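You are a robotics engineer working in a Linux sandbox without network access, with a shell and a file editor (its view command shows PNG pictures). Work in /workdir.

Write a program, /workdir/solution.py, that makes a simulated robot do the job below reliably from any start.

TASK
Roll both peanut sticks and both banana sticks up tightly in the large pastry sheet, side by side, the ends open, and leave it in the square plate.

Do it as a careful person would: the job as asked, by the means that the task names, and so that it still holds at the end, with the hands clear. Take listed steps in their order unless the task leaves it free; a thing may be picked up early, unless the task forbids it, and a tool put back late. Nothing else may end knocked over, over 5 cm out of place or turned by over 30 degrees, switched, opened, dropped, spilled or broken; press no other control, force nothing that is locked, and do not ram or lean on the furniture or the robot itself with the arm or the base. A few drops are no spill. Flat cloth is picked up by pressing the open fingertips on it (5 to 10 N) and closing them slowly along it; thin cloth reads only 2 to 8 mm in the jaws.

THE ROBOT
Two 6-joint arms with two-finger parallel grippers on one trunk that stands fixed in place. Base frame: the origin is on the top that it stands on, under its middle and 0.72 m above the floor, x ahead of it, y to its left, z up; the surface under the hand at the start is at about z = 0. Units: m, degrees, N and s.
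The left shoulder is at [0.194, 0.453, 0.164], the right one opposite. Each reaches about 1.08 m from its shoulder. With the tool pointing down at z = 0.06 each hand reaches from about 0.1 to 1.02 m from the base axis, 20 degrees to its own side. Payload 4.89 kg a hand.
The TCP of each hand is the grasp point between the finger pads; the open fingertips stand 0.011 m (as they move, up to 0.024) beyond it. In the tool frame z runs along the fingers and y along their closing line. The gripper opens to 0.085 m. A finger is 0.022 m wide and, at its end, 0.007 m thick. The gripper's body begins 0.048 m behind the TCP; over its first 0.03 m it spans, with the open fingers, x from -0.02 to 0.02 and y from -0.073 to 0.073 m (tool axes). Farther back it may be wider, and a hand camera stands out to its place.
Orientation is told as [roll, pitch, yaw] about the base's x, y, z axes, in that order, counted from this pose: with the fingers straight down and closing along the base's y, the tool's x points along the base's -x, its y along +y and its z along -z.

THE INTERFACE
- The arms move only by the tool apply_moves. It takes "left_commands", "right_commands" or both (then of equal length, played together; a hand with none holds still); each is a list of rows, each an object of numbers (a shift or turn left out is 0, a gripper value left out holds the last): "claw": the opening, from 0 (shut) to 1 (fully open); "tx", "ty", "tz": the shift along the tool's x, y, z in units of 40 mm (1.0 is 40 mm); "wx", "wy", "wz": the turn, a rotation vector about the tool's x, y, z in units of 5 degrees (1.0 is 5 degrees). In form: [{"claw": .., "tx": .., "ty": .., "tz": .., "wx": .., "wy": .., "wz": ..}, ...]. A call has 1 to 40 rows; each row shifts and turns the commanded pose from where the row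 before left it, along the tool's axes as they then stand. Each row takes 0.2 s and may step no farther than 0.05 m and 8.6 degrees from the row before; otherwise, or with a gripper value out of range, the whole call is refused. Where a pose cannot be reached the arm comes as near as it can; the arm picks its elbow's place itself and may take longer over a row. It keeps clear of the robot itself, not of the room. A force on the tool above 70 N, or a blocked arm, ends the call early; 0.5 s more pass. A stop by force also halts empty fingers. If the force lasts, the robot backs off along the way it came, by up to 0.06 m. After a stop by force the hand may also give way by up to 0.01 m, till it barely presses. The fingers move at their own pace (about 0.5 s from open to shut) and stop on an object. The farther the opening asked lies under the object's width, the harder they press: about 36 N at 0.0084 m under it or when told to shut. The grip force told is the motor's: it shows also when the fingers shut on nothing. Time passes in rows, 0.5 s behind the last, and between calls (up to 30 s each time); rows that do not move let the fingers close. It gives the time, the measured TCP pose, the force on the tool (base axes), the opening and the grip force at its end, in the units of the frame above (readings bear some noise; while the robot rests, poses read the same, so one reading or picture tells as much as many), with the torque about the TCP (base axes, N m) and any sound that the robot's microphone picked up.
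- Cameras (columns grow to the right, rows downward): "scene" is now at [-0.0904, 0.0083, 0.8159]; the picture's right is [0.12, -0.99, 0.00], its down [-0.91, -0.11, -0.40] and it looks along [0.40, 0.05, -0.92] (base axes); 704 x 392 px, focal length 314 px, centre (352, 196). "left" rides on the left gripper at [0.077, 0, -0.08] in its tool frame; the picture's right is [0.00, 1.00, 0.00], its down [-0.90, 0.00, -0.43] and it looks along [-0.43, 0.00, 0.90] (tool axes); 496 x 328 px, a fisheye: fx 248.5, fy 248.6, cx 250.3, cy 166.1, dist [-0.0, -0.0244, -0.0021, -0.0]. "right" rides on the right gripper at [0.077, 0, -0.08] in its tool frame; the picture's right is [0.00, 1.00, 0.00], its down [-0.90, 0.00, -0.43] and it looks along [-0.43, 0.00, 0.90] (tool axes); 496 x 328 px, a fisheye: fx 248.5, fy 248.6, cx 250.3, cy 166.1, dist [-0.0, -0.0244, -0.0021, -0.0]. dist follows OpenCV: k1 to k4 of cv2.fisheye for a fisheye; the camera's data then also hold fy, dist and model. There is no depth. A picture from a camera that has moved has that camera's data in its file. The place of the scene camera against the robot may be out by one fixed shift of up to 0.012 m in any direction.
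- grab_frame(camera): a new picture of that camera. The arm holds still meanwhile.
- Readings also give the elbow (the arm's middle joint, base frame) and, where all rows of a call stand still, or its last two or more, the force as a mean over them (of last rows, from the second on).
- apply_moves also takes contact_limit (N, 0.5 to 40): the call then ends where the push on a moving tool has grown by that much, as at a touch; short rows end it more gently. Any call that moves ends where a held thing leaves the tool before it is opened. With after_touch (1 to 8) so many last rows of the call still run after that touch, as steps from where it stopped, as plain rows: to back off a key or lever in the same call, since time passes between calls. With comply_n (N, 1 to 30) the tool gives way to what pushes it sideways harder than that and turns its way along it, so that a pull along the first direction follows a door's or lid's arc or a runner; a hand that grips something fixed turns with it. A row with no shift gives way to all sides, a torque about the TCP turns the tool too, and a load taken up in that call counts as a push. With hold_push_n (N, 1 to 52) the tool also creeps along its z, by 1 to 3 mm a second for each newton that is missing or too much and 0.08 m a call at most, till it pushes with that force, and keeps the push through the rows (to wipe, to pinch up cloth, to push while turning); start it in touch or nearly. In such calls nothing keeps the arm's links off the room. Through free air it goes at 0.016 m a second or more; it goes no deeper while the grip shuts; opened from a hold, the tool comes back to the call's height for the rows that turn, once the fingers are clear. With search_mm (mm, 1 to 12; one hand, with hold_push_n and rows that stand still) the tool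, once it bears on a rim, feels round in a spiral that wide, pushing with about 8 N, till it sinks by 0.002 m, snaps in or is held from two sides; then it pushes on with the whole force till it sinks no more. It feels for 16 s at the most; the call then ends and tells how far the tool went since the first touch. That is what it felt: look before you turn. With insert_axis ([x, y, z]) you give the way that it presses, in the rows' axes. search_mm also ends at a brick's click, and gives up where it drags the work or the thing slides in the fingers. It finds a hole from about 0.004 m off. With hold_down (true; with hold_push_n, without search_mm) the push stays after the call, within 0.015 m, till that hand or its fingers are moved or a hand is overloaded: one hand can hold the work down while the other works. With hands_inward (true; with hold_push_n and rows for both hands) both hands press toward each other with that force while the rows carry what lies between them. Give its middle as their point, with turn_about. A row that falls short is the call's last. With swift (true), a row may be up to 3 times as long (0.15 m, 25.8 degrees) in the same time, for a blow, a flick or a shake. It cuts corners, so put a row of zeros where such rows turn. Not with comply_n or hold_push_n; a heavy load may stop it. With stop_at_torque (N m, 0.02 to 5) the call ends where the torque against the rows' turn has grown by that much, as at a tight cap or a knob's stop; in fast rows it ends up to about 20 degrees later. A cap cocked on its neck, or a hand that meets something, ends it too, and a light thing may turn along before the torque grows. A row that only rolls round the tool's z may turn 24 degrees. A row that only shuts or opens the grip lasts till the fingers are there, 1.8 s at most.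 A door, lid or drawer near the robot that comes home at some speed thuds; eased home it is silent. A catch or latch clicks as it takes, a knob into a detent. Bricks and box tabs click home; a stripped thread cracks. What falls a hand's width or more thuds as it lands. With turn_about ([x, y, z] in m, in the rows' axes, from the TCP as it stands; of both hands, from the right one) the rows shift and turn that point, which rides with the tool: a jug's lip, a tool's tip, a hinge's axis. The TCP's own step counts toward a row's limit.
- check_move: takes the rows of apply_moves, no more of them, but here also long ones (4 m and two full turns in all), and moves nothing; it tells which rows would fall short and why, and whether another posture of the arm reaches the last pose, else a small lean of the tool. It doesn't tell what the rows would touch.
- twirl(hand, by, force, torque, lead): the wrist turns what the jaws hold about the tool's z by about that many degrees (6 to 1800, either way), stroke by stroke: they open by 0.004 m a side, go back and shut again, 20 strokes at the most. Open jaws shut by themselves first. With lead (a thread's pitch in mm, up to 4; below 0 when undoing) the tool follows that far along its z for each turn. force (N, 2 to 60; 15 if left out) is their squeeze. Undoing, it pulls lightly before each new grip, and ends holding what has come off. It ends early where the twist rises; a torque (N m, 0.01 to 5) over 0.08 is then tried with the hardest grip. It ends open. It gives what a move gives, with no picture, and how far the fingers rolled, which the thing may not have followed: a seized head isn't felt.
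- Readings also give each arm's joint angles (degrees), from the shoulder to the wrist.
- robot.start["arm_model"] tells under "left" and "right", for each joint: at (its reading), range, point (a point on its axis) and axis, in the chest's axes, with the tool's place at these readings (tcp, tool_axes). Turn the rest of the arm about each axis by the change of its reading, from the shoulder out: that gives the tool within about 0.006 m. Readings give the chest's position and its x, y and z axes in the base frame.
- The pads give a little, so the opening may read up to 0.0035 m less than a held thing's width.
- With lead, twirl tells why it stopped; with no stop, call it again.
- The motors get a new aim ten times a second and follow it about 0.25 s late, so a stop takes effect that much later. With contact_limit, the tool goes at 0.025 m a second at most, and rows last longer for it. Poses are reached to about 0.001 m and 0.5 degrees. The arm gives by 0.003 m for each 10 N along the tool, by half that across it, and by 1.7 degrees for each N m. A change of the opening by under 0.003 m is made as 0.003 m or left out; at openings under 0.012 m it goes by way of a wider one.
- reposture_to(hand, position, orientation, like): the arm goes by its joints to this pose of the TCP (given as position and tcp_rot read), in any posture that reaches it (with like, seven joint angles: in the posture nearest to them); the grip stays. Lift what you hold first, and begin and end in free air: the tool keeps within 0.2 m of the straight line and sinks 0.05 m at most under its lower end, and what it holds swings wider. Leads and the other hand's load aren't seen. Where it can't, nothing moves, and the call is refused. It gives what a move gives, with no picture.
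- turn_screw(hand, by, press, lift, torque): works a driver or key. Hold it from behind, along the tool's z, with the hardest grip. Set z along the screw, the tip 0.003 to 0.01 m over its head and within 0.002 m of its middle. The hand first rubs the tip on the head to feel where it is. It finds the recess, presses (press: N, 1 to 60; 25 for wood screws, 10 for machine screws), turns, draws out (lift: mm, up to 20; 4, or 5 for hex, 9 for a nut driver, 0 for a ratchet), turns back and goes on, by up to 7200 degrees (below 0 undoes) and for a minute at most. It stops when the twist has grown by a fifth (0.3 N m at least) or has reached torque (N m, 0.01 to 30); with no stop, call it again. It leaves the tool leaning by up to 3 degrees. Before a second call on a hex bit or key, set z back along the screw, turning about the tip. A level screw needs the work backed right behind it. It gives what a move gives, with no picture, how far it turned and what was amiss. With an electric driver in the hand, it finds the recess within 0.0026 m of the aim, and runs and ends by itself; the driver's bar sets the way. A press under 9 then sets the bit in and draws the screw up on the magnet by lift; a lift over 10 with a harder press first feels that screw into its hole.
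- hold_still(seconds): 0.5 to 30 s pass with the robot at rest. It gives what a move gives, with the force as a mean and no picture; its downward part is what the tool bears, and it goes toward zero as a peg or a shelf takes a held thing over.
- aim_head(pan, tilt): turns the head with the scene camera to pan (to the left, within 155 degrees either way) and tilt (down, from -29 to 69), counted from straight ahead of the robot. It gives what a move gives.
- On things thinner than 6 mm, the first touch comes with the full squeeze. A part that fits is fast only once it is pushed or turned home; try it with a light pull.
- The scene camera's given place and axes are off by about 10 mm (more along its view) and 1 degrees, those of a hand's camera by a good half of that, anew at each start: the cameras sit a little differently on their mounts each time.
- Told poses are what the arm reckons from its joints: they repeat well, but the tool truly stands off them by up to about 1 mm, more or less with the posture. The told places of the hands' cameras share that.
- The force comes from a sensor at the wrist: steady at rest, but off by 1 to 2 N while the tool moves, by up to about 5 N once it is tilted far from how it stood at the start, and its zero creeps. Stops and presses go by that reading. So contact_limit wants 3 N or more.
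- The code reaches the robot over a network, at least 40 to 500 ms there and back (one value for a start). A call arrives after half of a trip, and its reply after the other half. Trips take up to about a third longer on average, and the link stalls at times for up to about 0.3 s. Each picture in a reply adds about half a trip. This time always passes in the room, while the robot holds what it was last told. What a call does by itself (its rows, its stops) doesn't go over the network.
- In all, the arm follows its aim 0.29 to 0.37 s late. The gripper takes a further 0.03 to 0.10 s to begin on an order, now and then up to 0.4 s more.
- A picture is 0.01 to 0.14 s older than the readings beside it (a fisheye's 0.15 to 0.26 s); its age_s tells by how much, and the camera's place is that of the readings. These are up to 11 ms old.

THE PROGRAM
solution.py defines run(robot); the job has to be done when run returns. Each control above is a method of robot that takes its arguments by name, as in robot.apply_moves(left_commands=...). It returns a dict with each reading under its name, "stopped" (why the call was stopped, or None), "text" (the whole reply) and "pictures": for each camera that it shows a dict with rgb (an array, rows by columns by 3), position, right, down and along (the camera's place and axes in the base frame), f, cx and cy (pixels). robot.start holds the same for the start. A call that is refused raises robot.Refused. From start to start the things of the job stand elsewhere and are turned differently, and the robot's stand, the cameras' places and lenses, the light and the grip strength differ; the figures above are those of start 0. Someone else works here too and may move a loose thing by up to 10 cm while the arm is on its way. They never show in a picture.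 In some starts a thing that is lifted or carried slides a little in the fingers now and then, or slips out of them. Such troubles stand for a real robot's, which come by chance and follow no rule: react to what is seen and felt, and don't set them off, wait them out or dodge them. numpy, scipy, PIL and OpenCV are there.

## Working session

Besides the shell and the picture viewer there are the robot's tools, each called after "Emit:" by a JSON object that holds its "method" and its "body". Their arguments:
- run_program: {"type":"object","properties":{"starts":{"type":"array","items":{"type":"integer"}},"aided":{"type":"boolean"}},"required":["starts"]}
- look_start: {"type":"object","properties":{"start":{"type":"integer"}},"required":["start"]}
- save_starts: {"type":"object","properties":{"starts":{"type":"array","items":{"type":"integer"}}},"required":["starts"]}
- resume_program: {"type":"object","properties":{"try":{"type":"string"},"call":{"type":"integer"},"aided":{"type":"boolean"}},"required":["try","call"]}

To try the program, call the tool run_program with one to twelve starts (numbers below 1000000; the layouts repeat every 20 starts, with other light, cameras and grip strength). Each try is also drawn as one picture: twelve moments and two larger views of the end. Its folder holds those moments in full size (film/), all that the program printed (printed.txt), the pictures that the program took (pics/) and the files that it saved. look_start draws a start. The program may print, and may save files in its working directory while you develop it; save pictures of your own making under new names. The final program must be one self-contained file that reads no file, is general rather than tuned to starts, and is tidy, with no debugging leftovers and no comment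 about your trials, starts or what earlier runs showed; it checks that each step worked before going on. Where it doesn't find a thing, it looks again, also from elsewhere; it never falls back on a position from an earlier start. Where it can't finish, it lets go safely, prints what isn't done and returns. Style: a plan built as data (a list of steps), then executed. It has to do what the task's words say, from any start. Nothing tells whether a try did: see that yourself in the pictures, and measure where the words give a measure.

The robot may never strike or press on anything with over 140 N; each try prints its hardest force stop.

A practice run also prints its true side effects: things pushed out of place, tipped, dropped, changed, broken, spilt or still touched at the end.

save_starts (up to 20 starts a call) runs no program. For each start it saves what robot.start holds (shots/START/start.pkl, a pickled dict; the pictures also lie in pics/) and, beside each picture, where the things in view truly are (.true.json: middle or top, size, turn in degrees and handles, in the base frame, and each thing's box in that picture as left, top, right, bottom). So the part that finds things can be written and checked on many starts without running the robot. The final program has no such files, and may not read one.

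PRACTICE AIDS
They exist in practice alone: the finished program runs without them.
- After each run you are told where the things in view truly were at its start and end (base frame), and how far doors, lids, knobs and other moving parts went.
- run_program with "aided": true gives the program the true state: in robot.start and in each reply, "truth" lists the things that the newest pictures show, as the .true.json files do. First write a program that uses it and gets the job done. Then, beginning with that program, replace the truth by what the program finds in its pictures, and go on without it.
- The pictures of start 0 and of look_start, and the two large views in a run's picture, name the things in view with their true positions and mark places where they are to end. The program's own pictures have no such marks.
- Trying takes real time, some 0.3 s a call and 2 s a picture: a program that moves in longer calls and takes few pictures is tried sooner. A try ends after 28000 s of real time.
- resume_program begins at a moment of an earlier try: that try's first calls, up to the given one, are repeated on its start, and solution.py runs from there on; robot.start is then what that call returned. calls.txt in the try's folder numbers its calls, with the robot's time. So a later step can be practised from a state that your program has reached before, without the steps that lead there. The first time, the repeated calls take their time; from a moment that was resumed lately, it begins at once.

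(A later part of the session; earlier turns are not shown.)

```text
truly, at the end (base frame, m): large pastry sheet middle [0.474, -0.154, 0.026], its own corners [[0.499, -0.213, 0.027], [0.417, -0.125, 0.029], [0.452, -0.091, 0.025], [0.534, -0.183, 0.025]], 26% lying open; peanut stick middle [0.481, -0.15, 0.013], turned -46.0 degrees; peanut stick middle [0.469, -0.161, 0.013], turned -46.0 degrees; square plate middle [0.48, -0.151, 0.018], turned 90.0 degrees; peanut roll middle [0.514, -0.115, 0.009], turned 123.0 degrees; peanut roll middle [0.521, -0.104, 0.009], turned 123.0 degrees; peanut roll middle [0.53, -0.097, 0.009], turned 123.0 degrees; peanut roll middle [0.538, -0.091, 0.011], turned 126.0 degrees; pastry wrapper middle [0.466, 0.053, 0.009], its own corners [[0.494, 0.036, 0.015], [0.487, 0.075, 0.008], [0.439, 0.069, 0.005], [0.443, 0.031, 0.01]], 100% lying open; pastry wrapper middle [0.475, 0.049, 0.008], its own corners [[0.499, 0.033, 0.019], [0.501, 0.071, 0.006], [0.445, 0.065, 0.005], [0.454, 0.028, 0.01]], 100% lying open; wide bowl middle [0.462, 0.073, 0.041], turned 90.0 degrees; pastry wrapper middle [0.462, 0.064, 0.01], its own corners [[0.491, 0.054, 0.012], [0.475, 0.09, 0.008], [0.436, 0.077, 0.006], [0.453, 0.034, 0.01]], 100% lying open; pastry wrapper middle [0.469, 0.066, 0.01], its own corners [[0.505, 0.062, 0.014], [0.477, 0.097, 0.006], [0.435, 0.071, 0.006], [0.457, 0.034, 0.01]], 100% lying open; pastry wrapper middle [0.483, 0.06, 0.011], its own corners [[0.51, 0.041, 0.022], [0.496, 0.085, 0.009], [0.455, 0.077, 0.008], [0.466, 0.039, 0.01]], 100% lying open; pastry wrapper middle [0.48, 0.066, 0.009], its own corners [[0.514, 0.048, 0.023], [0.493, 0.091, 0.008], [0.448, 0.084, 0.006], [0.462, 0.042, 0.008]],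 100% lying open; pastry wrapper middle [0.484, 0.073, 0.008], its own corners [[0.517, 0.057, 0.022], [0.499, 0.096, 0.011], [0.452, 0.088, 0.006], [0.464, 0.049, 0.008]], 100% lying open
The roll lies in the plate.

start 706: the program ran to its end; ended at 312 s after 171 calls; force stops 0; side effects: none; picture: runs/072_start706/film.png
truly, at the start (base frame, m): plate top [0.48, -0.201, 0.004], turned 90.0 degrees; large pastry sheet middle [0.244, 0.005, 0.008], its own corners [[0.154, 0.081, 0.008], [0.137, -0.043, 0.008], [0.333, -0.071, 0.008], [0.35, 0.053, 0.008]], 100% lying open; peanut stick middle [0.243, 0.294, 0.012], turned 0.0 degrees; peanut stick middle [0.243, 0.253, 0.012], turned 0.0 degrees; banana stick middle [0.243, 0.212, 0.012], turned 0.0 degrees; banana stick middle [0.243, 0.171, 0.012], turned 0.0 degrees; wide bowl middle [0.462, 0.023, 0.041], turned 90.0 degrees; pastry wrapper middle [0.498, 0.038, 0.01], its own corners [[0.517, 0.018, 0.02], [0.508, 0.061, 0.027], [0.481, 0.057, 0.004], [0.481, 0.013, 0.004]], 93% lying open; pastry wrapper middle [0.462, 0.015, 0.01], its own corners [[0.491, 0.004, 0.012], [0.475, 0.04, 0.008], [0.436, 0.028, 0.006], [0.453, -0.016, 0.01]], 100% lying open; pastry wrapper middle [0.469, 0.016, 0.01], its own corners [[0.505, 0.012, 0.014], [0.477, 0.047, 0.006], [0.435, 0.021, 0.006], [0.457, -0.016, 0.01]], 100% lying open; pastry wrapper middle [0.483, 0.01, 0.011], its own corners [[0.51, -0.009, 0.022], [0.496, 0.035, 0.009], [0.455, 0.027, 0.008], [0.466, -0.011, 0.01]], 100% lying open; pastry wrapper middle [0.462, 0.018, 0.009], its own corners [[0.487, 0.001, 0.011], [0.484, 0.044, 0.006], [0.439, 0.032, 0.006], [0.437, -0.007, 0.006]], 100% lying open; pastry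 wrapper middle [0.48, 0.016, 0.009], its own corners [[0.514, -0.002, 0.023], [0.493, 0.041, 0.008], [0.448, 0.034, 0.006], [0.462, -0.007, 0.008]], 100% lying open; pastry wrapper middle [0.484, 0.023, 0.008], its own corners [[0.517, 0.008, 0.022], [0.499, 0.047, 0.011], [0.452, 0.038, 0.006], [0.464, -0.001, 0.008]], 100% lying open; pastry wrapper middle [0.481, 0.027, 0.007], its own corners [[0.516, 0.017, 0.02], [0.495, 0.057, 0.012], [0.445, 0.036, 0.005], [0.463, 0.0, 0.008]], 100% lying open; peanut middle [0.464, 0.145, 0.022], turned -5.0 degrees
truly, at the end (base frame, m): plate top [0.48, -0.201, 0.004], turned 90.0 degrees; large pastry sheet middle [0.474, -0.202, 0.025], its own corners [[0.499, -0.26, 0.033], [0.418, -0.17, 0.035], [0.451, -0.141, 0.022], [0.532, -0.234, 0.023]], 25% lying open; peanut stick middle [0.478, -0.198, 0.013], turned -47.0 degrees; peanut stick middle [0.466, -0.208, 0.013], turned -47.0 degrees; banana stick middle [0.464, -0.207, 0.029], turned -47.0 degrees; square plate middle [0.48, -0.201, 0.018], turned 90.0 degrees; peanut roll middle [0.514, -0.164, 0.009], turned 123.0 degrees; peanut roll middle [0.521, -0.154, 0.009], turned 123.0 degrees; peanut roll middle [0.53, -0.147, 0.009], turned 123.0 degrees; peanut roll middle [0.538, -0.141, 0.011], turned 126.0 degrees; pastry wrapper middle [0.466, 0.003, 0.009], its own corners [[0.494, -0.014, 0.015], [0.487, 0.025, 0.008], [0.439, 0.019, 0.005], [0.443, -0.019, 0.01]], 100% lying open; pastry wrapper middle [0.475, -0.001, 0.008], its own corners [[0.499, -0.016, 0.019], [0.501, 0.021, 0.006], [0.445, 0.015, 0.005], [0.454, -0.022, 0.01]], 100% lying open; wide bowl middle [0.462, 0.023, 0.041], turned 90.0 degrees; pastry wrapper middle [0.462, 0.015, 0.01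], its own corners [[0.491, 0.004, 0.012], [0.475, 0.04, 0.008], [0.436, 0.028, 0.006], [0.453, -0.016, 0.01]], 100% lying open; pastry wrapper middle [0.469, 0.016, 0.01], its own corners [[0.505, 0.012, 0.014], [0.477, 0.047, 0.006], [0.435, 0.021, 0.006], [0.457, -0.016, 0.01]], 100% lying open; pastry wrapper middle [0.483, 0.01, 0.011], its own corners [[0.51, -0.009, 0.022], [0.496, 0.035, 0.009], [0.455, 0.027, 0.008], [0.466, -0.011, 0.01]], 100% lying open
The roll lies in the plate.

start 707: the program ran to its end; ended at 264 s after 190 calls; force stops 0; side effects: none; picture: runs/072_start707/film.png
truly, at the start (base frame, m): plate top [0.43, -0.151, 0.004], turned 90.0 degrees; large pastry sheet middle [0.184, 0.05, 0.008], its own corners [[0.091, 0.122, 0.008], [0.079, -0.003, 0.008], [0.276, -0.022, 0.008], [0.288, 0.102, 0.008]], 100% lying open; peanut stick middle [0.183, 0.342, 0.012], turned 1.0 degrees; peanut stick middle [0.184, 0.301, 0.012], turned 1.0 degrees; banana stick middle [0.185, 0.26, 0.012], turned 1.0 degrees; banana stick middle [0.186, 0.219, 0.012], turned 1.0 degrees; wide bowl middle [0.412, 0.073, 0.041], turned 90.0 degrees; pastry wrapper middle [0.433, 0.06, 0.011], its own corners [[0.46, 0.041, 0.022], [0.446, 0.085, 0.009], [0.405, 0.077, 0.008], [0.416, 0.039, 0.01]], 100% lying open; pastry wrapper middle [0.43, 0.066, 0.009], its own corners [[0.464, 0.048, 0.023], [0.443, 0.091, 0.008], [0.398, 0.084, 0.006], [0.412, 0.042, 0.008]], 100% lying open; pastry wrapper middle [0.448, 0.088, 0.01], its own corners [[0.467, 0.068, 0.02], [0.458, 0.111, 0.027], [0.431, 0.107, 0.004], [0.431, 0.062, 0.004]], 93% lying open; pastry wrapper middle [0.425, 0.049, 0.008], its own corners [[0.449, 0.033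, 0.019], [0.451, 0.071, 0.006], [0.395, 0.065, 0.005], [0.404, 0.028, 0.01]], 100% lying open; pastry wrapper middle [0.419, 0.066, 0.01], its own corners [[0.455, 0.062, 0.014], [0.427, 0.097, 0.006], [0.385, 0.071, 0.006], [0.407, 0.034, 0.01]], 100% lying open; pastry wrapper middle [0.434, 0.073, 0.008], its own corners [[0.467, 0.057, 0.022], [0.449, 0.096, 0.011], [0.402, 0.088, 0.006], [0.414, 0.049, 0.008]], 100% lying open; pastry wrapper middle [0.416, 0.053, 0.009], its own corners [[0.444, 0.036, 0.015], [0.437, 0.075, 0.008], [0.389, 0.069, 0.005], [0.393, 0.031, 0.01]], 100% lying open; pastry wrapper middle [0.412, 0.064, 0.01], its own corners [[0.441, 0.054, 0.012], [0.425, 0.09, 0.008], [0.386, 0.077, 0.006], [0.403, 0.034, 0.01]], 100% lying open; pastry wrapper middle [0.431, 0.077, 0.007], its own corners [[0.466, 0.066, 0.02], [0.445, 0.106, 0.012], [0.395, 0.085, 0.005], [0.413, 0.05, 0.008]], 100% lying open
truly, at the end (base frame, m): large pastry sheet middle [0.425, -0.152, 0.025], its own corners [[0.452, -0.21, 0.034], [0.369, -0.124, 0.035], [0.4, -0.091, 0.023], [0.483, -0.182, 0.022]], 25% lying open; peanut stick middle [0.428, -0.147, 0.013], turned -45.0 degrees; peanut stick middle [0.416, -0.158, 0.013], turned -45.0 degrees; square plate middle [0.43, -0.151, 0.018], turned 90.0 degrees; peanut roll middle [0.464, -0.115, 0.009], turned 123.0 degrees; peanut roll middle [0.471, -0.104, 0.009], turned 123.0 degrees; peanut roll middle [0.48, -0.097, 0.009], turned 123.0 degrees; peanut roll middle [0.488, -0.091, 0.011], turned 126.0 degrees; wide bowl middle [0.412, 0.073, 0.041], turned 90.0 degrees; pastry wrapper middle [0.412, 0.064, 0.01], its own corners [[0.441, 0.054, 0.012], [0.425, 0.09, 0.008], [0.386, 0.077, 0.006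], [0.403, 0.034, 0.01]], 100% lying open; pastry wrapper middle [0.419, 0.066, 0.01], its own corners [[0.455, 0.062, 0.014], [0.427, 0.097, 0.006], [0.385, 0.071, 0.006], [0.407, 0.034, 0.01]], 100% lying open; pastry wrapper middle [0.433, 0.06, 0.011], its own corners [[0.46, 0.041, 0.022], [0.446, 0.085, 0.009], [0.405, 0.077, 0.008], [0.416, 0.039, 0.01]], 100% lying open; pastry wrapper middle [0.43, 0.066, 0.009], its own corners [[0.464, 0.048, 0.023], [0.443, 0.091, 0.008], [0.398, 0.084, 0.006], [0.412, 0.042, 0.008]], 100% lying open; pastry wrapper middle [0.434, 0.073, 0.008], its own corners [[0.467, 0.057, 0.022], [0.449, 0.096, 0.011], [0.402, 0.088, 0.006], [0.414, 0.049, 0.008]], 100% lying open; pastry wrapper middle [0.431, 0.077, 0.007], its own corners [[0.466, 0.066, 0.02], [0.445, 0.106, 0.012], [0.395, 0.085, 0.005], [0.413, 0.05, 0.008]], 100% lying open; pastry wrapper middle [0.448, 0.088, 0.01], its own corners [[0.467, 0.068, 0.02], [0.458, 0.111, 0.027], [0.431, 0.107, 0.004], [0.431, 0.062, 0.004]], 93% lying open
The roll lies in the plate.

start 708: the program ran to its end; ended at 68 s after 51 calls; force stops 0; side effects: none; picture: runs/072_start708/film.png
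truly, at the start (base frame, m): plate top [0.48, -0.151, 0.004], turned 90.0 degrees; large pastry sheet middle [0.246, 0.063, 0.008], its own corners [[0.151, 0.132, 0.008], [0.143, 0.007, 0.008], [0.341, -0.005, 0.008], [0.348, 0.12, 0.008]], 100% lying open; peanut stick middle [0.243, 0.344, 0.012], turned 0.0 degrees; peanut stick middle [0.243, 0.303, 0.012], turned 0.0 degrees; banana stick middle [0.243, 0.262, 0.012], turned 0.0 degrees; banana stick middle [0.243, 0.221, 0.012], turned 0.0 degrees; wide bowl middle [0.462, 0.073, 0.041], turned 90.0 degrees; pastry wrapper middle [0.462, 0.064, 0.01], its own corners [[0.491, 0.054, 0.012], [0.475, 0.09, 0.008], [0.436, 0.077, 0.006], [0.453, 0.034, 0.01]], 100% lying open; pastry wrapper middle [0.469, 0.066, 0.01], its own corners [[0.505, 0.062, 0.014], [0.477, 0.097, 0.006], [0.435, 0.071, 0.006], [0.457, 0.034, 0.01]], 100% lying open; pastry wrapper middle [0.466, 0.053, 0.009], its own corners [[0.494, 0.036, 0.015], [0.487, 0.075, 0.008], [0.439, 0.069, 0.005], [0.443, 0.031, 0.01]], 100% lying open; pastry wrapper middle [0.483, 0.06, 0.011], its own corners [[0.51, 0.041, 0.022], [0.496, 0.085, 0.009], [0.455, 0.077, 0.008], [0.466, 0.039, 0.01]], 100% lying open; pastry wrapper middle [0.475, 0.049, 0.008], its own corners [[0.499, 0.033, 0.019], [0.501, 0.071, 0.006], [0.445, 0.065, 0.005], [0.454, 0.028, 0.01]], 100% lying open; pastry wrapper middle [0.48, 0.066, 0.009], its own corners [[0.514, 0.048, 0.023], [0.493, 0.091, 0.008], [0.448, 0.084, 0.006], [0.462, 0.042, 0.008]], 100% lying open; pastry wrapper middle [0.484, 0.073, 0.008], its own corners [[0.517, 0.057, 0.022], [0.499, 0.096, 0.011], [0.452, 0.088, 0.006], [0.464, 0.049, 0.008]], 100% lying open; pastry wrapper middle [0.481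, 0.077, 0.007], its own corners [[0.516, 0.066, 0.02], [0.495, 0.106, 0.012], [0.445, 0.085, 0.005], [0.463, 0.05, 0.008]], 100% lying open; pastry wrapper middle [0.498, 0.088, 0.01], its own corners [[0.517, 0.068, 0.02], [0.508, 0.111, 0.027], [0.481, 0.107, 0.004], [0.481, 0.062, 0.004]], 93% lying open
truly, at the end (base frame, m): plate top [0.48, -0.151, 0.004], turned 90.0 degrees; large pastry sheet middle [0.246, 0.063, 0.008], its own corners [[0.151, 0.132, 0.008], [0.143, 0.007, 0.008], [0.341, -0.005, 0.008], [0.348, 0.12, 0.008]], 100% lying open; peanut stick middle [0.243, 0.344, 0.012], turned 0.0 degrees; peanut stick middle [0.243, 0.303, 0.012], turned 0.0 degrees; banana stick middle [0.243, 0.262, 0.012], turned 0.0 degrees; banana stick middle [0.243, 0.221, 0.012], turned 0.0 degrees; rolling board middle [0.246, 0.063, 0.004], turned -94.0 degrees; filling tray middle [0.243, 0.282, 0.006], turned -90.0 degrees; wide bowl middle [0.462, 0.073, 0.041], turned 90.0 degrees; pastry wrapper middle [0.462, 0.064, 0.01], its own corners [[0.491, 0.054, 0.012], [0.475, 0.09, 0.008], [0.436, 0.077, 0.006], [0.453, 0.034, 0.01]], 100% lying open; ribbed bowl middle [0.47, 0.229, 0.041], turned 90.0 degrees; pastry wrapper middle [0.469, 0.066, 0.01], its own corners [[0.505, 0.062, 0.014], [0.477, 0.097, 0.006], [0.435, 0.071, 0.006], [0.457, 0.034, 0.01]], 100% lying open; pastry wrapper middle [0.466, 0.053, 0.009], its own corners [[0.494, 0.036, 0.015], [0.487, 0.075, 0.008], [0.439, 0.069, 0.005], [0.443, 0.031, 0.01]], 100% lying open; pastry wrapper middle [0.475, 0.049, 0.008], its own corners [[0.499, 0.033, 0.019], [0.501, 0.071, 0.006], [0.445, 0.065, 0.005], [0.454, 0.028, 0.01]], 100% lying open; pastry wrapper middle [0.481, 0.077, 0.007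], its own corners [[0.516, 0.066, 0.02], [0.495, 0.106, 0.012], [0.445, 0.085, 0.005], [0.463, 0.05, 0.008]], 100% lying open; pastry wrapper middle [0.48, 0.066, 0.009], its own corners [[0.514, 0.048, 0.023], [0.493, 0.091, 0.008], [0.448, 0.084, 0.006], [0.462, 0.042, 0.008]], 100% lying open
Could not find the board and the plate: the views of the board do not agree.
Could not find the board and the plate: the views of the board do not agree.
Could not find the board and the plate: the views of the board do not agree.
Not done: find the board and the plate; find the sticks; lay the sheet across the board; crimp a lip into the hanging end; turn the sheet round; lay the peanut sticks on the sheet; lay the banana sticks on them; press the sticks together; wind the inner flap round the sticks; wind the outer flap round them; close the roll on both sides; tighten the roll; find room in the plate; put the roll in the plate; leave the roll tightly closed.

start 711: the program ran to its end; ended at 274 s after 186 calls; force stops 0; side effects: none; picture: runs/072_start711/film.png
truly, at the start (base frame, m): plate top [0.48, -0.151, 0.004], turned 90.0 degrees; large pastry sheet middle [0.243, 0.052, 0.008], its own corners [[0.146, 0.118, 0.008], [0.142, -0.007, 0.008], [0.34, -0.014, 0.008], [0.344, 0.111, 0.008]], 100% lying open; peanut stick middle [0.243, 0.344, 0.012], turned 0.0 degrees; peanut stick middle [0.243, 0.303, 0.012], turned 0.0 degrees; banana stick middle [0.243, 0.262, 0.012], turned 0.0 degrees; banana stick middle [0.243, 0.221, 0.012], turned 0.0 degrees; wide bowl middle [0.462, 0.073, 0.041], turned 90.0 degrees; pastry wrapper middle [0.483, 0.06, 0.011], its own corners [[0.51, 0.041, 0.022], [0.496, 0.085, 0.009], [0.455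, 0.077, 0.008], [0.466, 0.039, 0.01]], 100% lying open; pastry wrapper middle [0.466, 0.053, 0.009], its own corners [[0.494, 0.036, 0.015], [0.487, 0.075, 0.008], [0.439, 0.069, 0.005], [0.443, 0.031, 0.01]], 100% lying open; pastry wrapper middle [0.462, 0.064, 0.01], its own corners [[0.491, 0.054, 0.012], [0.475, 0.09, 0.008], [0.436, 0.077, 0.006], [0.453, 0.034, 0.01]], 100% lying open; pastry wrapper middle [0.475, 0.049, 0.008], its own corners [[0.499, 0.033, 0.019], [0.501, 0.071, 0.006], [0.445, 0.065, 0.005], [0.454, 0.028, 0.01]], 100% lying open; pastry wrapper middle [0.469, 0.066, 0.01], its own corners [[0.505, 0.062, 0.014], [0.477, 0.097, 0.006], [0.435, 0.071, 0.006], [0.457, 0.034, 0.01]], 100% lying open; pastry wrapper middle [0.464, 0.044, 0.006], its own corners [[0.485, 0.035, 0.007], [0.466, 0.072, 0.004], [0.442, 0.052, 0.004], [0.461, 0.019, 0.019]], 100% lying open; pastry wrapper middle [0.48, 0.066, 0.009], its own corners [[0.514, 0.048, 0.023], [0.493, 0.091, 0.008], [0.448, 0.084, 0.006], [0.462, 0.042, 0.008]], 100% lying open; pastry wrapper middle [0.462, 0.068, 0.009], its own corners [[0.487, 0.051, 0.011], [0.484, 0.094, 0.006], [0.439, 0.082, 0.006], [0.437, 0.043, 0.006]], 100% lying open; pastry wrapper middle [0.484, 0.073, 0.008], its own corners [[0.517, 0.057, 0.022], [0.499, 0.096, 0.011], [0.452, 0.088, 0.006], [0.464, 0.049, 0.008]], 100% lying open
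truly, at the end (base frame, m): plate top [0.479, -0.151, 0.004], turned 90.0 degrees; large pastry sheet middle [0.475, -0.151, 0.025], its own corners [[0.502, -0.21, 0.034], [0.421, -0.12, 0.033], [0.451, -0.091, 0.019], [0.535, -0.183, 0.024]], 24% lying open; peanut stick middle [0.479, -0.146, 0.013], turned -46.0 degrees; peanut stick middle [0.467, -0.158, 0.013], turned -46.0 degrees; square plate middle [0.48, -0.151, 0.018], turned 90.0 degrees; peanut roll middle [0.514, -0.115, 0.009], turned 123.0 degrees; peanut roll middle [0.521, -0.104, 0.009], turned 123.0 degrees; peanut roll middle [0.53, -0.097, 0.009], turned 123.0 degrees; peanut roll middle [0.538, -0.091, 0.011], turned 126.0 degrees; wide bowl middle [0.462, 0.073, 0.041], turned 90.0 degrees; pastry wrapper middle [0.462, 0.064, 0.01], its own corners [[0.491, 0.054, 0.012], [0.475, 0.09, 0.008], [0.436, 0.077, 0.006], [0.453, 0.034, 0.01]], 100% lying open; pastry wrapper middle [0.469, 0.066, 0.01], its own corners [[0.505, 0.062, 0.014], [0.477, 0.097, 0.006], [0.435, 0.071, 0.006], [0.457, 0.034, 0.01]], 100% lying open; pastry wrapper middle [0.483, 0.06, 0.011], its own corners [[0.51, 0.041, 0.022], [0.496, 0.085, 0.009], [0.455, 0.077, 0.008], [0.466, 0.039, 0.01]], 100% lying open; pastry wrapper middle [0.48, 0.066, 0.009], its own corners [[0.514, 0.048, 0.023], [0.493, 0.091, 0.008], [0.448, 0.084, 0.006], [0.462, 0.042, 0.008]], 100% lying open; pastry wrapper middle [0.484, 0.073, 0.008], its own corners [[0.517, 0.057, 0.022], [0.499, 0.096, 0.011], [0.452, 0.088, 0.006], [0.464, 0.049, 0.008]], 100% lying open; pastry wrapper middle [0.481, 0.077, 0.007], its own corners [[0.516, 0.066, 0.02], [0.495, 0.106, 0.012], [0.445, 0.085, 0.005], [0.463, 0.05, 0.008]], 100% lying open
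The roll lies in the plate.

start 712: the program ran to its end; ended at 379 s after 231 calls; force stops 0; side effects: none; picture: runs/072_start712/film.png
truly, at the start (base frame, m): plate top [0.485, -0.203, 0.004], turned 90.0 degrees; large pastry sheet middle [0.269, 0.002, 0.008], its own corners [[0.171, 0.066, 0.008], [0.169, -0.059, 0.008], [0.367, -0.062, 0.008], [0.369, 0.063, 0.008]], 100% lying open; peanut stick middle [0.243, 0.294, 0.012], turned 0.0 degrees; peanut stick middle [0.243, 0.253, 0.012], turned 0.0 degrees; banana stick middle [0.243, 0.212, 0.012], turned 0.0 degrees; banana stick middle [0.243, 0.171, 0.012], turned 0.0 degrees; wide bowl middle [0.462, 0.023, 0.041], turned 90.0 degrees; pastry wrapper middle [0.498, 0.038, 0.01], its own corners [[0.517, 0.018, 0.02], [0.508, 0.061, 0.027], [0.481, 0.057, 0.004], [0.481, 0.012, 0.004]], 93% lying open; peanut roll middle [0.619, 0.031, 0.009], turned 106.0 degrees; pastry wrapper middle [0.483, 0.01, 0.011], its own corners [[0.51, -0.009, 0.022], [0.496, 0.035, 0.009], [0.455, 0.027, 0.008], [0.466, -0.011, 0.01]], 100% lying open; pastry wrapper middle [0.48, 0.016, 0.009], its own corners [[0.514, -0.002, 0.023], [0.493, 0.041, 0.008], [0.448, 0.034, 0.006], [0.462, -0.008, 0.008]], 100% lying open; pastry wrapper middle [0.484, 0.023, 0.008], its own corners [[0.517, 0.007, 0.022], [0.499, 0.046, 0.011], [0.452, 0.038, 0.006], [0.464, -0.001, 0.008]], 100% lying open; pastry wrapper middle [0.469, 0.016, 0.01], its own corners [[0.505, 0.012, 0.014], [0.477, 0.047, 0.006], [0.435, 0.021, 0.006], [0.457, -0.016, 0.01]], 100% lying open; pastry wrapper middle [0.481, 0.027, 0.007], its own corners [[0.516, 0.016, 0.02], [0.495, 0.056, 0.012], [0.445, 0.035, 0.005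], [0.463, 0.0, 0.008]], 100% lying open; pastry wrapper middle [0.475, -0.001, 0.008], its own corners [[0.499, -0.017, 0.019], [0.501, 0.021, 0.006], [0.445, 0.015, 0.005], [0.454, -0.022, 0.01]], 100% lying open; pastry wrapper middle [0.462, 0.014, 0.01], its own corners [[0.491, 0.004, 0.012], [0.475, 0.04, 0.008], [0.436, 0.027, 0.006], [0.453, -0.016, 0.01]], 100% lying open
truly, at the end (base frame, m): plate top [0.485, -0.203, 0.004], turned 90.0 degrees; large pastry sheet middle [0.483, -0.203, 0.019], its own corners [[0.54, -0.234, 0.02], [0.451, -0.156, 0.012], [0.455, -0.151, 0.021], [0.533, -0.231, 0.026]], 25% lying open; peanut stick middle [0.486, -0.204, 0.013], turned -46.0 degrees; peanut stick middle [0.474, -0.215, 0.013], turned -46.0 degrees; square plate middle [0.485, -0.203, 0.018], turned 90.0 degrees; peanut roll middle [0.519, -0.167, 0.009], turned 123.0 degrees; peanut roll middle [0.526, -0.156, 0.009], turned 123.0 degrees; peanut roll middle [0.536, -0.149, 0.009], turned 123.0 degrees; peanut roll middle [0.544, -0.143, 0.011], turned 127.0 degrees; wide bowl middle [0.462, 0.023, 0.041], turned 90.0 degrees; pastry wrapper middle [0.462, 0.014, 0.01], its own corners [[0.491, 0.004, 0.012], [0.475, 0.04, 0.008], [0.436, 0.027, 0.006], [0.453, -0.016, 0.01]], 100% lying open; pastry wrapper middle [0.483, 0.01, 0.011], its own corners [[0.51, -0.009, 0.022], [0.496, 0.035, 0.009], [0.455, 0.027, 0.008], [0.466, -0.011, 0.01]], 100% lying open; pastry wrapper middle [0.469, 0.016, 0.01], its own corners [[0.505, 0.012, 0.014], [0.477, 0.047, 0.006], [0.435, 0.021, 0.006], [0.457, -0.016, 0.01]], 100% lying open; pastry wrapper middle [0.48, 0.016, 0.009], its own corners [[0.514, -0.002, 0.023], [0.493, 0.041, 0.008], [0.448, 0.034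, 0.006], [0.462, -0.008, 0.008]], 100% lying open; pastry wrapper middle [0.484, 0.023, 0.008], its own corners [[0.517, 0.007, 0.022], [0.499, 0.046, 0.011], [0.452, 0.038, 0.006], [0.464, -0.001, 0.008]], 100% lying open; pastry wrapper middle [0.481, 0.027, 0.007], its own corners [[0.516, 0.016, 0.02], [0.495, 0.056, 0.012], [0.445, 0.035, 0.005], [0.463, 0.0, 0.008]], 100% lying open
Could not wind the inner flap round the sticks: the jaws did not get the sheet.
Could not wind the inner flap round the sticks: the inner flap does not lie over the sticks.
Could not wind the outer flap round them: the jaws did not get the sheet.
Could not wind the outer flap round them: the jaws did not get the sheet.
Could not leave the roll tightly closed: the roll has come open.
The roll lies in the plate.

start 714: the program ran to its end; ended at 289 s after 172 calls; force stops 0; side effects: none; picture: runs/072_start714/film.png
truly, at the start (base frame, m): plate top [0.43, -0.251, 0.004], turned 90.0 degrees; large pastry sheet middle [0.203, -0.035, 0.008], its own corners [[0.104, 0.028, 0.008], [0.103, -0.097, 0.008], [0.301, -0.098, 0.008], [0.302, 0.027, 0.008]], 100% lying open; peanut stick middle [0.193, 0.244, 0.012], turned 0.0 degrees; peanut stick middle [0.193, 0.203, 0.012], turned 0.0 degrees; banana stick middle [0.193, 0.162, 0.012], turned 0.0 degrees; banana stick middle [0.193, 0.121, 0.012], turned 0.0 degrees; peanut roll middle [0.569, -0.019, 0.009], turned 106.0 degrees; container lid middle [0.586, -0.013, 0.003], turned 88.0 degrees; wide bowl middle [0.412, -0.027, 0.041], turned 90.0 degrees; pastry wrapper middle [0.448, -0.012, 0.01], its own corners [[0.467, -0.032, 0.02], [0.458, 0.011, 0.027], [0.431, 0.007, 0.004], [0.431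, -0.038, 0.004]], 93% lying open; pastry wrapper middle [0.433, -0.04, 0.011], its own corners [[0.46, -0.059, 0.022], [0.446, -0.015, 0.009], [0.405, -0.023, 0.008], [0.416, -0.061, 0.01]], 100% lying open; pastry wrapper middle [0.434, -0.027, 0.008], its own corners [[0.467, -0.043, 0.022], [0.449, -0.004, 0.011], [0.402, -0.012, 0.006], [0.414, -0.051, 0.008]], 100% lying open; pastry wrapper middle [0.43, -0.034, 0.009], its own corners [[0.464, -0.052, 0.023], [0.443, -0.009, 0.008], [0.398, -0.016, 0.006], [0.412, -0.058, 0.008]], 100% lying open; pastry wrapper middle [0.431, -0.023, 0.007], its own corners [[0.466, -0.034, 0.02], [0.445, 0.006, 0.012], [0.395, -0.015, 0.005], [0.413, -0.05, 0.008]], 100% lying open; pastry wrapper middle [0.425, -0.051, 0.008], its own corners [[0.449, -0.067, 0.019], [0.451, -0.029, 0.006], [0.395, -0.035, 0.005], [0.404, -0.072, 0.01]], 100% lying open; pastry wrapper middle [0.419, -0.034, 0.01], its own corners [[0.455, -0.038, 0.014], [0.427, -0.003, 0.006], [0.385, -0.029, 0.006], [0.407, -0.066, 0.01]], 100% lying open
truly, at the end (base frame, m): plate top [0.43, -0.251, 0.004], turned 90.0 degrees; large pastry sheet middle [0.429, -0.252, 0.025], its own corners [[0.462, -0.306, 0.035], [0.374, -0.223, 0.035], [0.405, -0.19, 0.021], [0.491, -0.277, 0.021]], 28% lying open; peanut stick middle [0.432, -0.248, 0.013], turned -44.0 degrees; peanut stick middle [0.421, -0.26, 0.013], turned -44.0 degrees; square plate middle [0.43, -0.251, 0.018], turned 90.0 degrees; peanut roll middle [0.464, -0.215, 0.009], turned 123.0 degrees; peanut roll middle [0.471, -0.204, 0.009], turned 123.0 degrees; peanut roll middle [0.48, -0.197, 0.009], turned 123.0 degrees; peanut roll middle [0.488, -0.191, 0.011], turned 126.0 degrees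; wide bowl middle [0.412, -0.027, 0.041], turned 90.0 degrees; pastry wrapper middle [0.412, -0.036, 0.01], its own corners [[0.441, -0.046, 0.012], [0.425, -0.01, 0.008], [0.386, -0.023, 0.006], [0.403, -0.066, 0.01]], 100% lying open; pastry wrapper middle [0.419, -0.034, 0.01], its own corners [[0.455, -0.038, 0.014], [0.427, -0.003, 0.006], [0.385, -0.029, 0.006], [0.407, -0.066, 0.01]], 100% lying open; pastry wrapper middle [0.433, -0.04, 0.011], its own corners [[0.46, -0.059, 0.022], [0.446, -0.015, 0.009], [0.405, -0.023, 0.008], [0.416, -0.061, 0.01]], 100% lying open; pastry wrapper middle [0.43, -0.034, 0.009], its own corners [[0.464, -0.052, 0.023], [0.443, -0.009, 0.008], [0.398, -0.016, 0.006], [0.412, -0.058, 0.008]], 100% lying open; pastry wrapper middle [0.434, -0.027, 0.008], its own corners [[0.467, -0.043, 0.022], [0.449, -0.004, 0.011], [0.402, -0.012, 0.006], [0.414, -0.051, 0.008]], 100% lying open; pastry wrapper middle [0.431, -0.023, 0.007], its own corners [[0.466, -0.034, 0.02], [0.445, 0.006, 0.012], [0.395, -0.015, 0.005], [0.413, -0.05, 0.008]], 100% lying open
The roll lies in the plate.
```

```bash
cd /workdir; ls runs | tail -15; wc -l dev/s/*.py; cat dev/l.sh
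```

```text
069_start514
070_start606
071_start612
072_start700
072_start701
072_start702
072_start703
072_start704
072_start705
072_start706
072_start707
072_start708
072_start711
072_start712
072_start714
   10 dev/s/_resume.py
  107 dev/s/a_base.py
  305 dev/s/b_vision.py
  171 dev/s/c_hand.py
  617 dev/s/d_job.py
   74 dev/s/hook.py
   10 dev/s/x1.py
   50 dev/s/x2.py
   17 dev/s/x3.py
    6 dev/s/x4.py
    8 dev/s/x5.py
 1375 total
#!/bin/bash
# l.sh RUN [pattern]: condensed log
grep -v look_from /workdir/runs/$1/log.txt | sed -E 's/ t=[0-9.]+//; s/ +/ /g; s/\[ /[/g; s/, /,/g; s/\.\]/]/g; s/\. / /g' | awk '{ if ($2=="pic") { k=$0; sub(/^[^ ]+ /,"",k); if (k==last) next; last=k } print }' | cut -c1-${2:-200}
```

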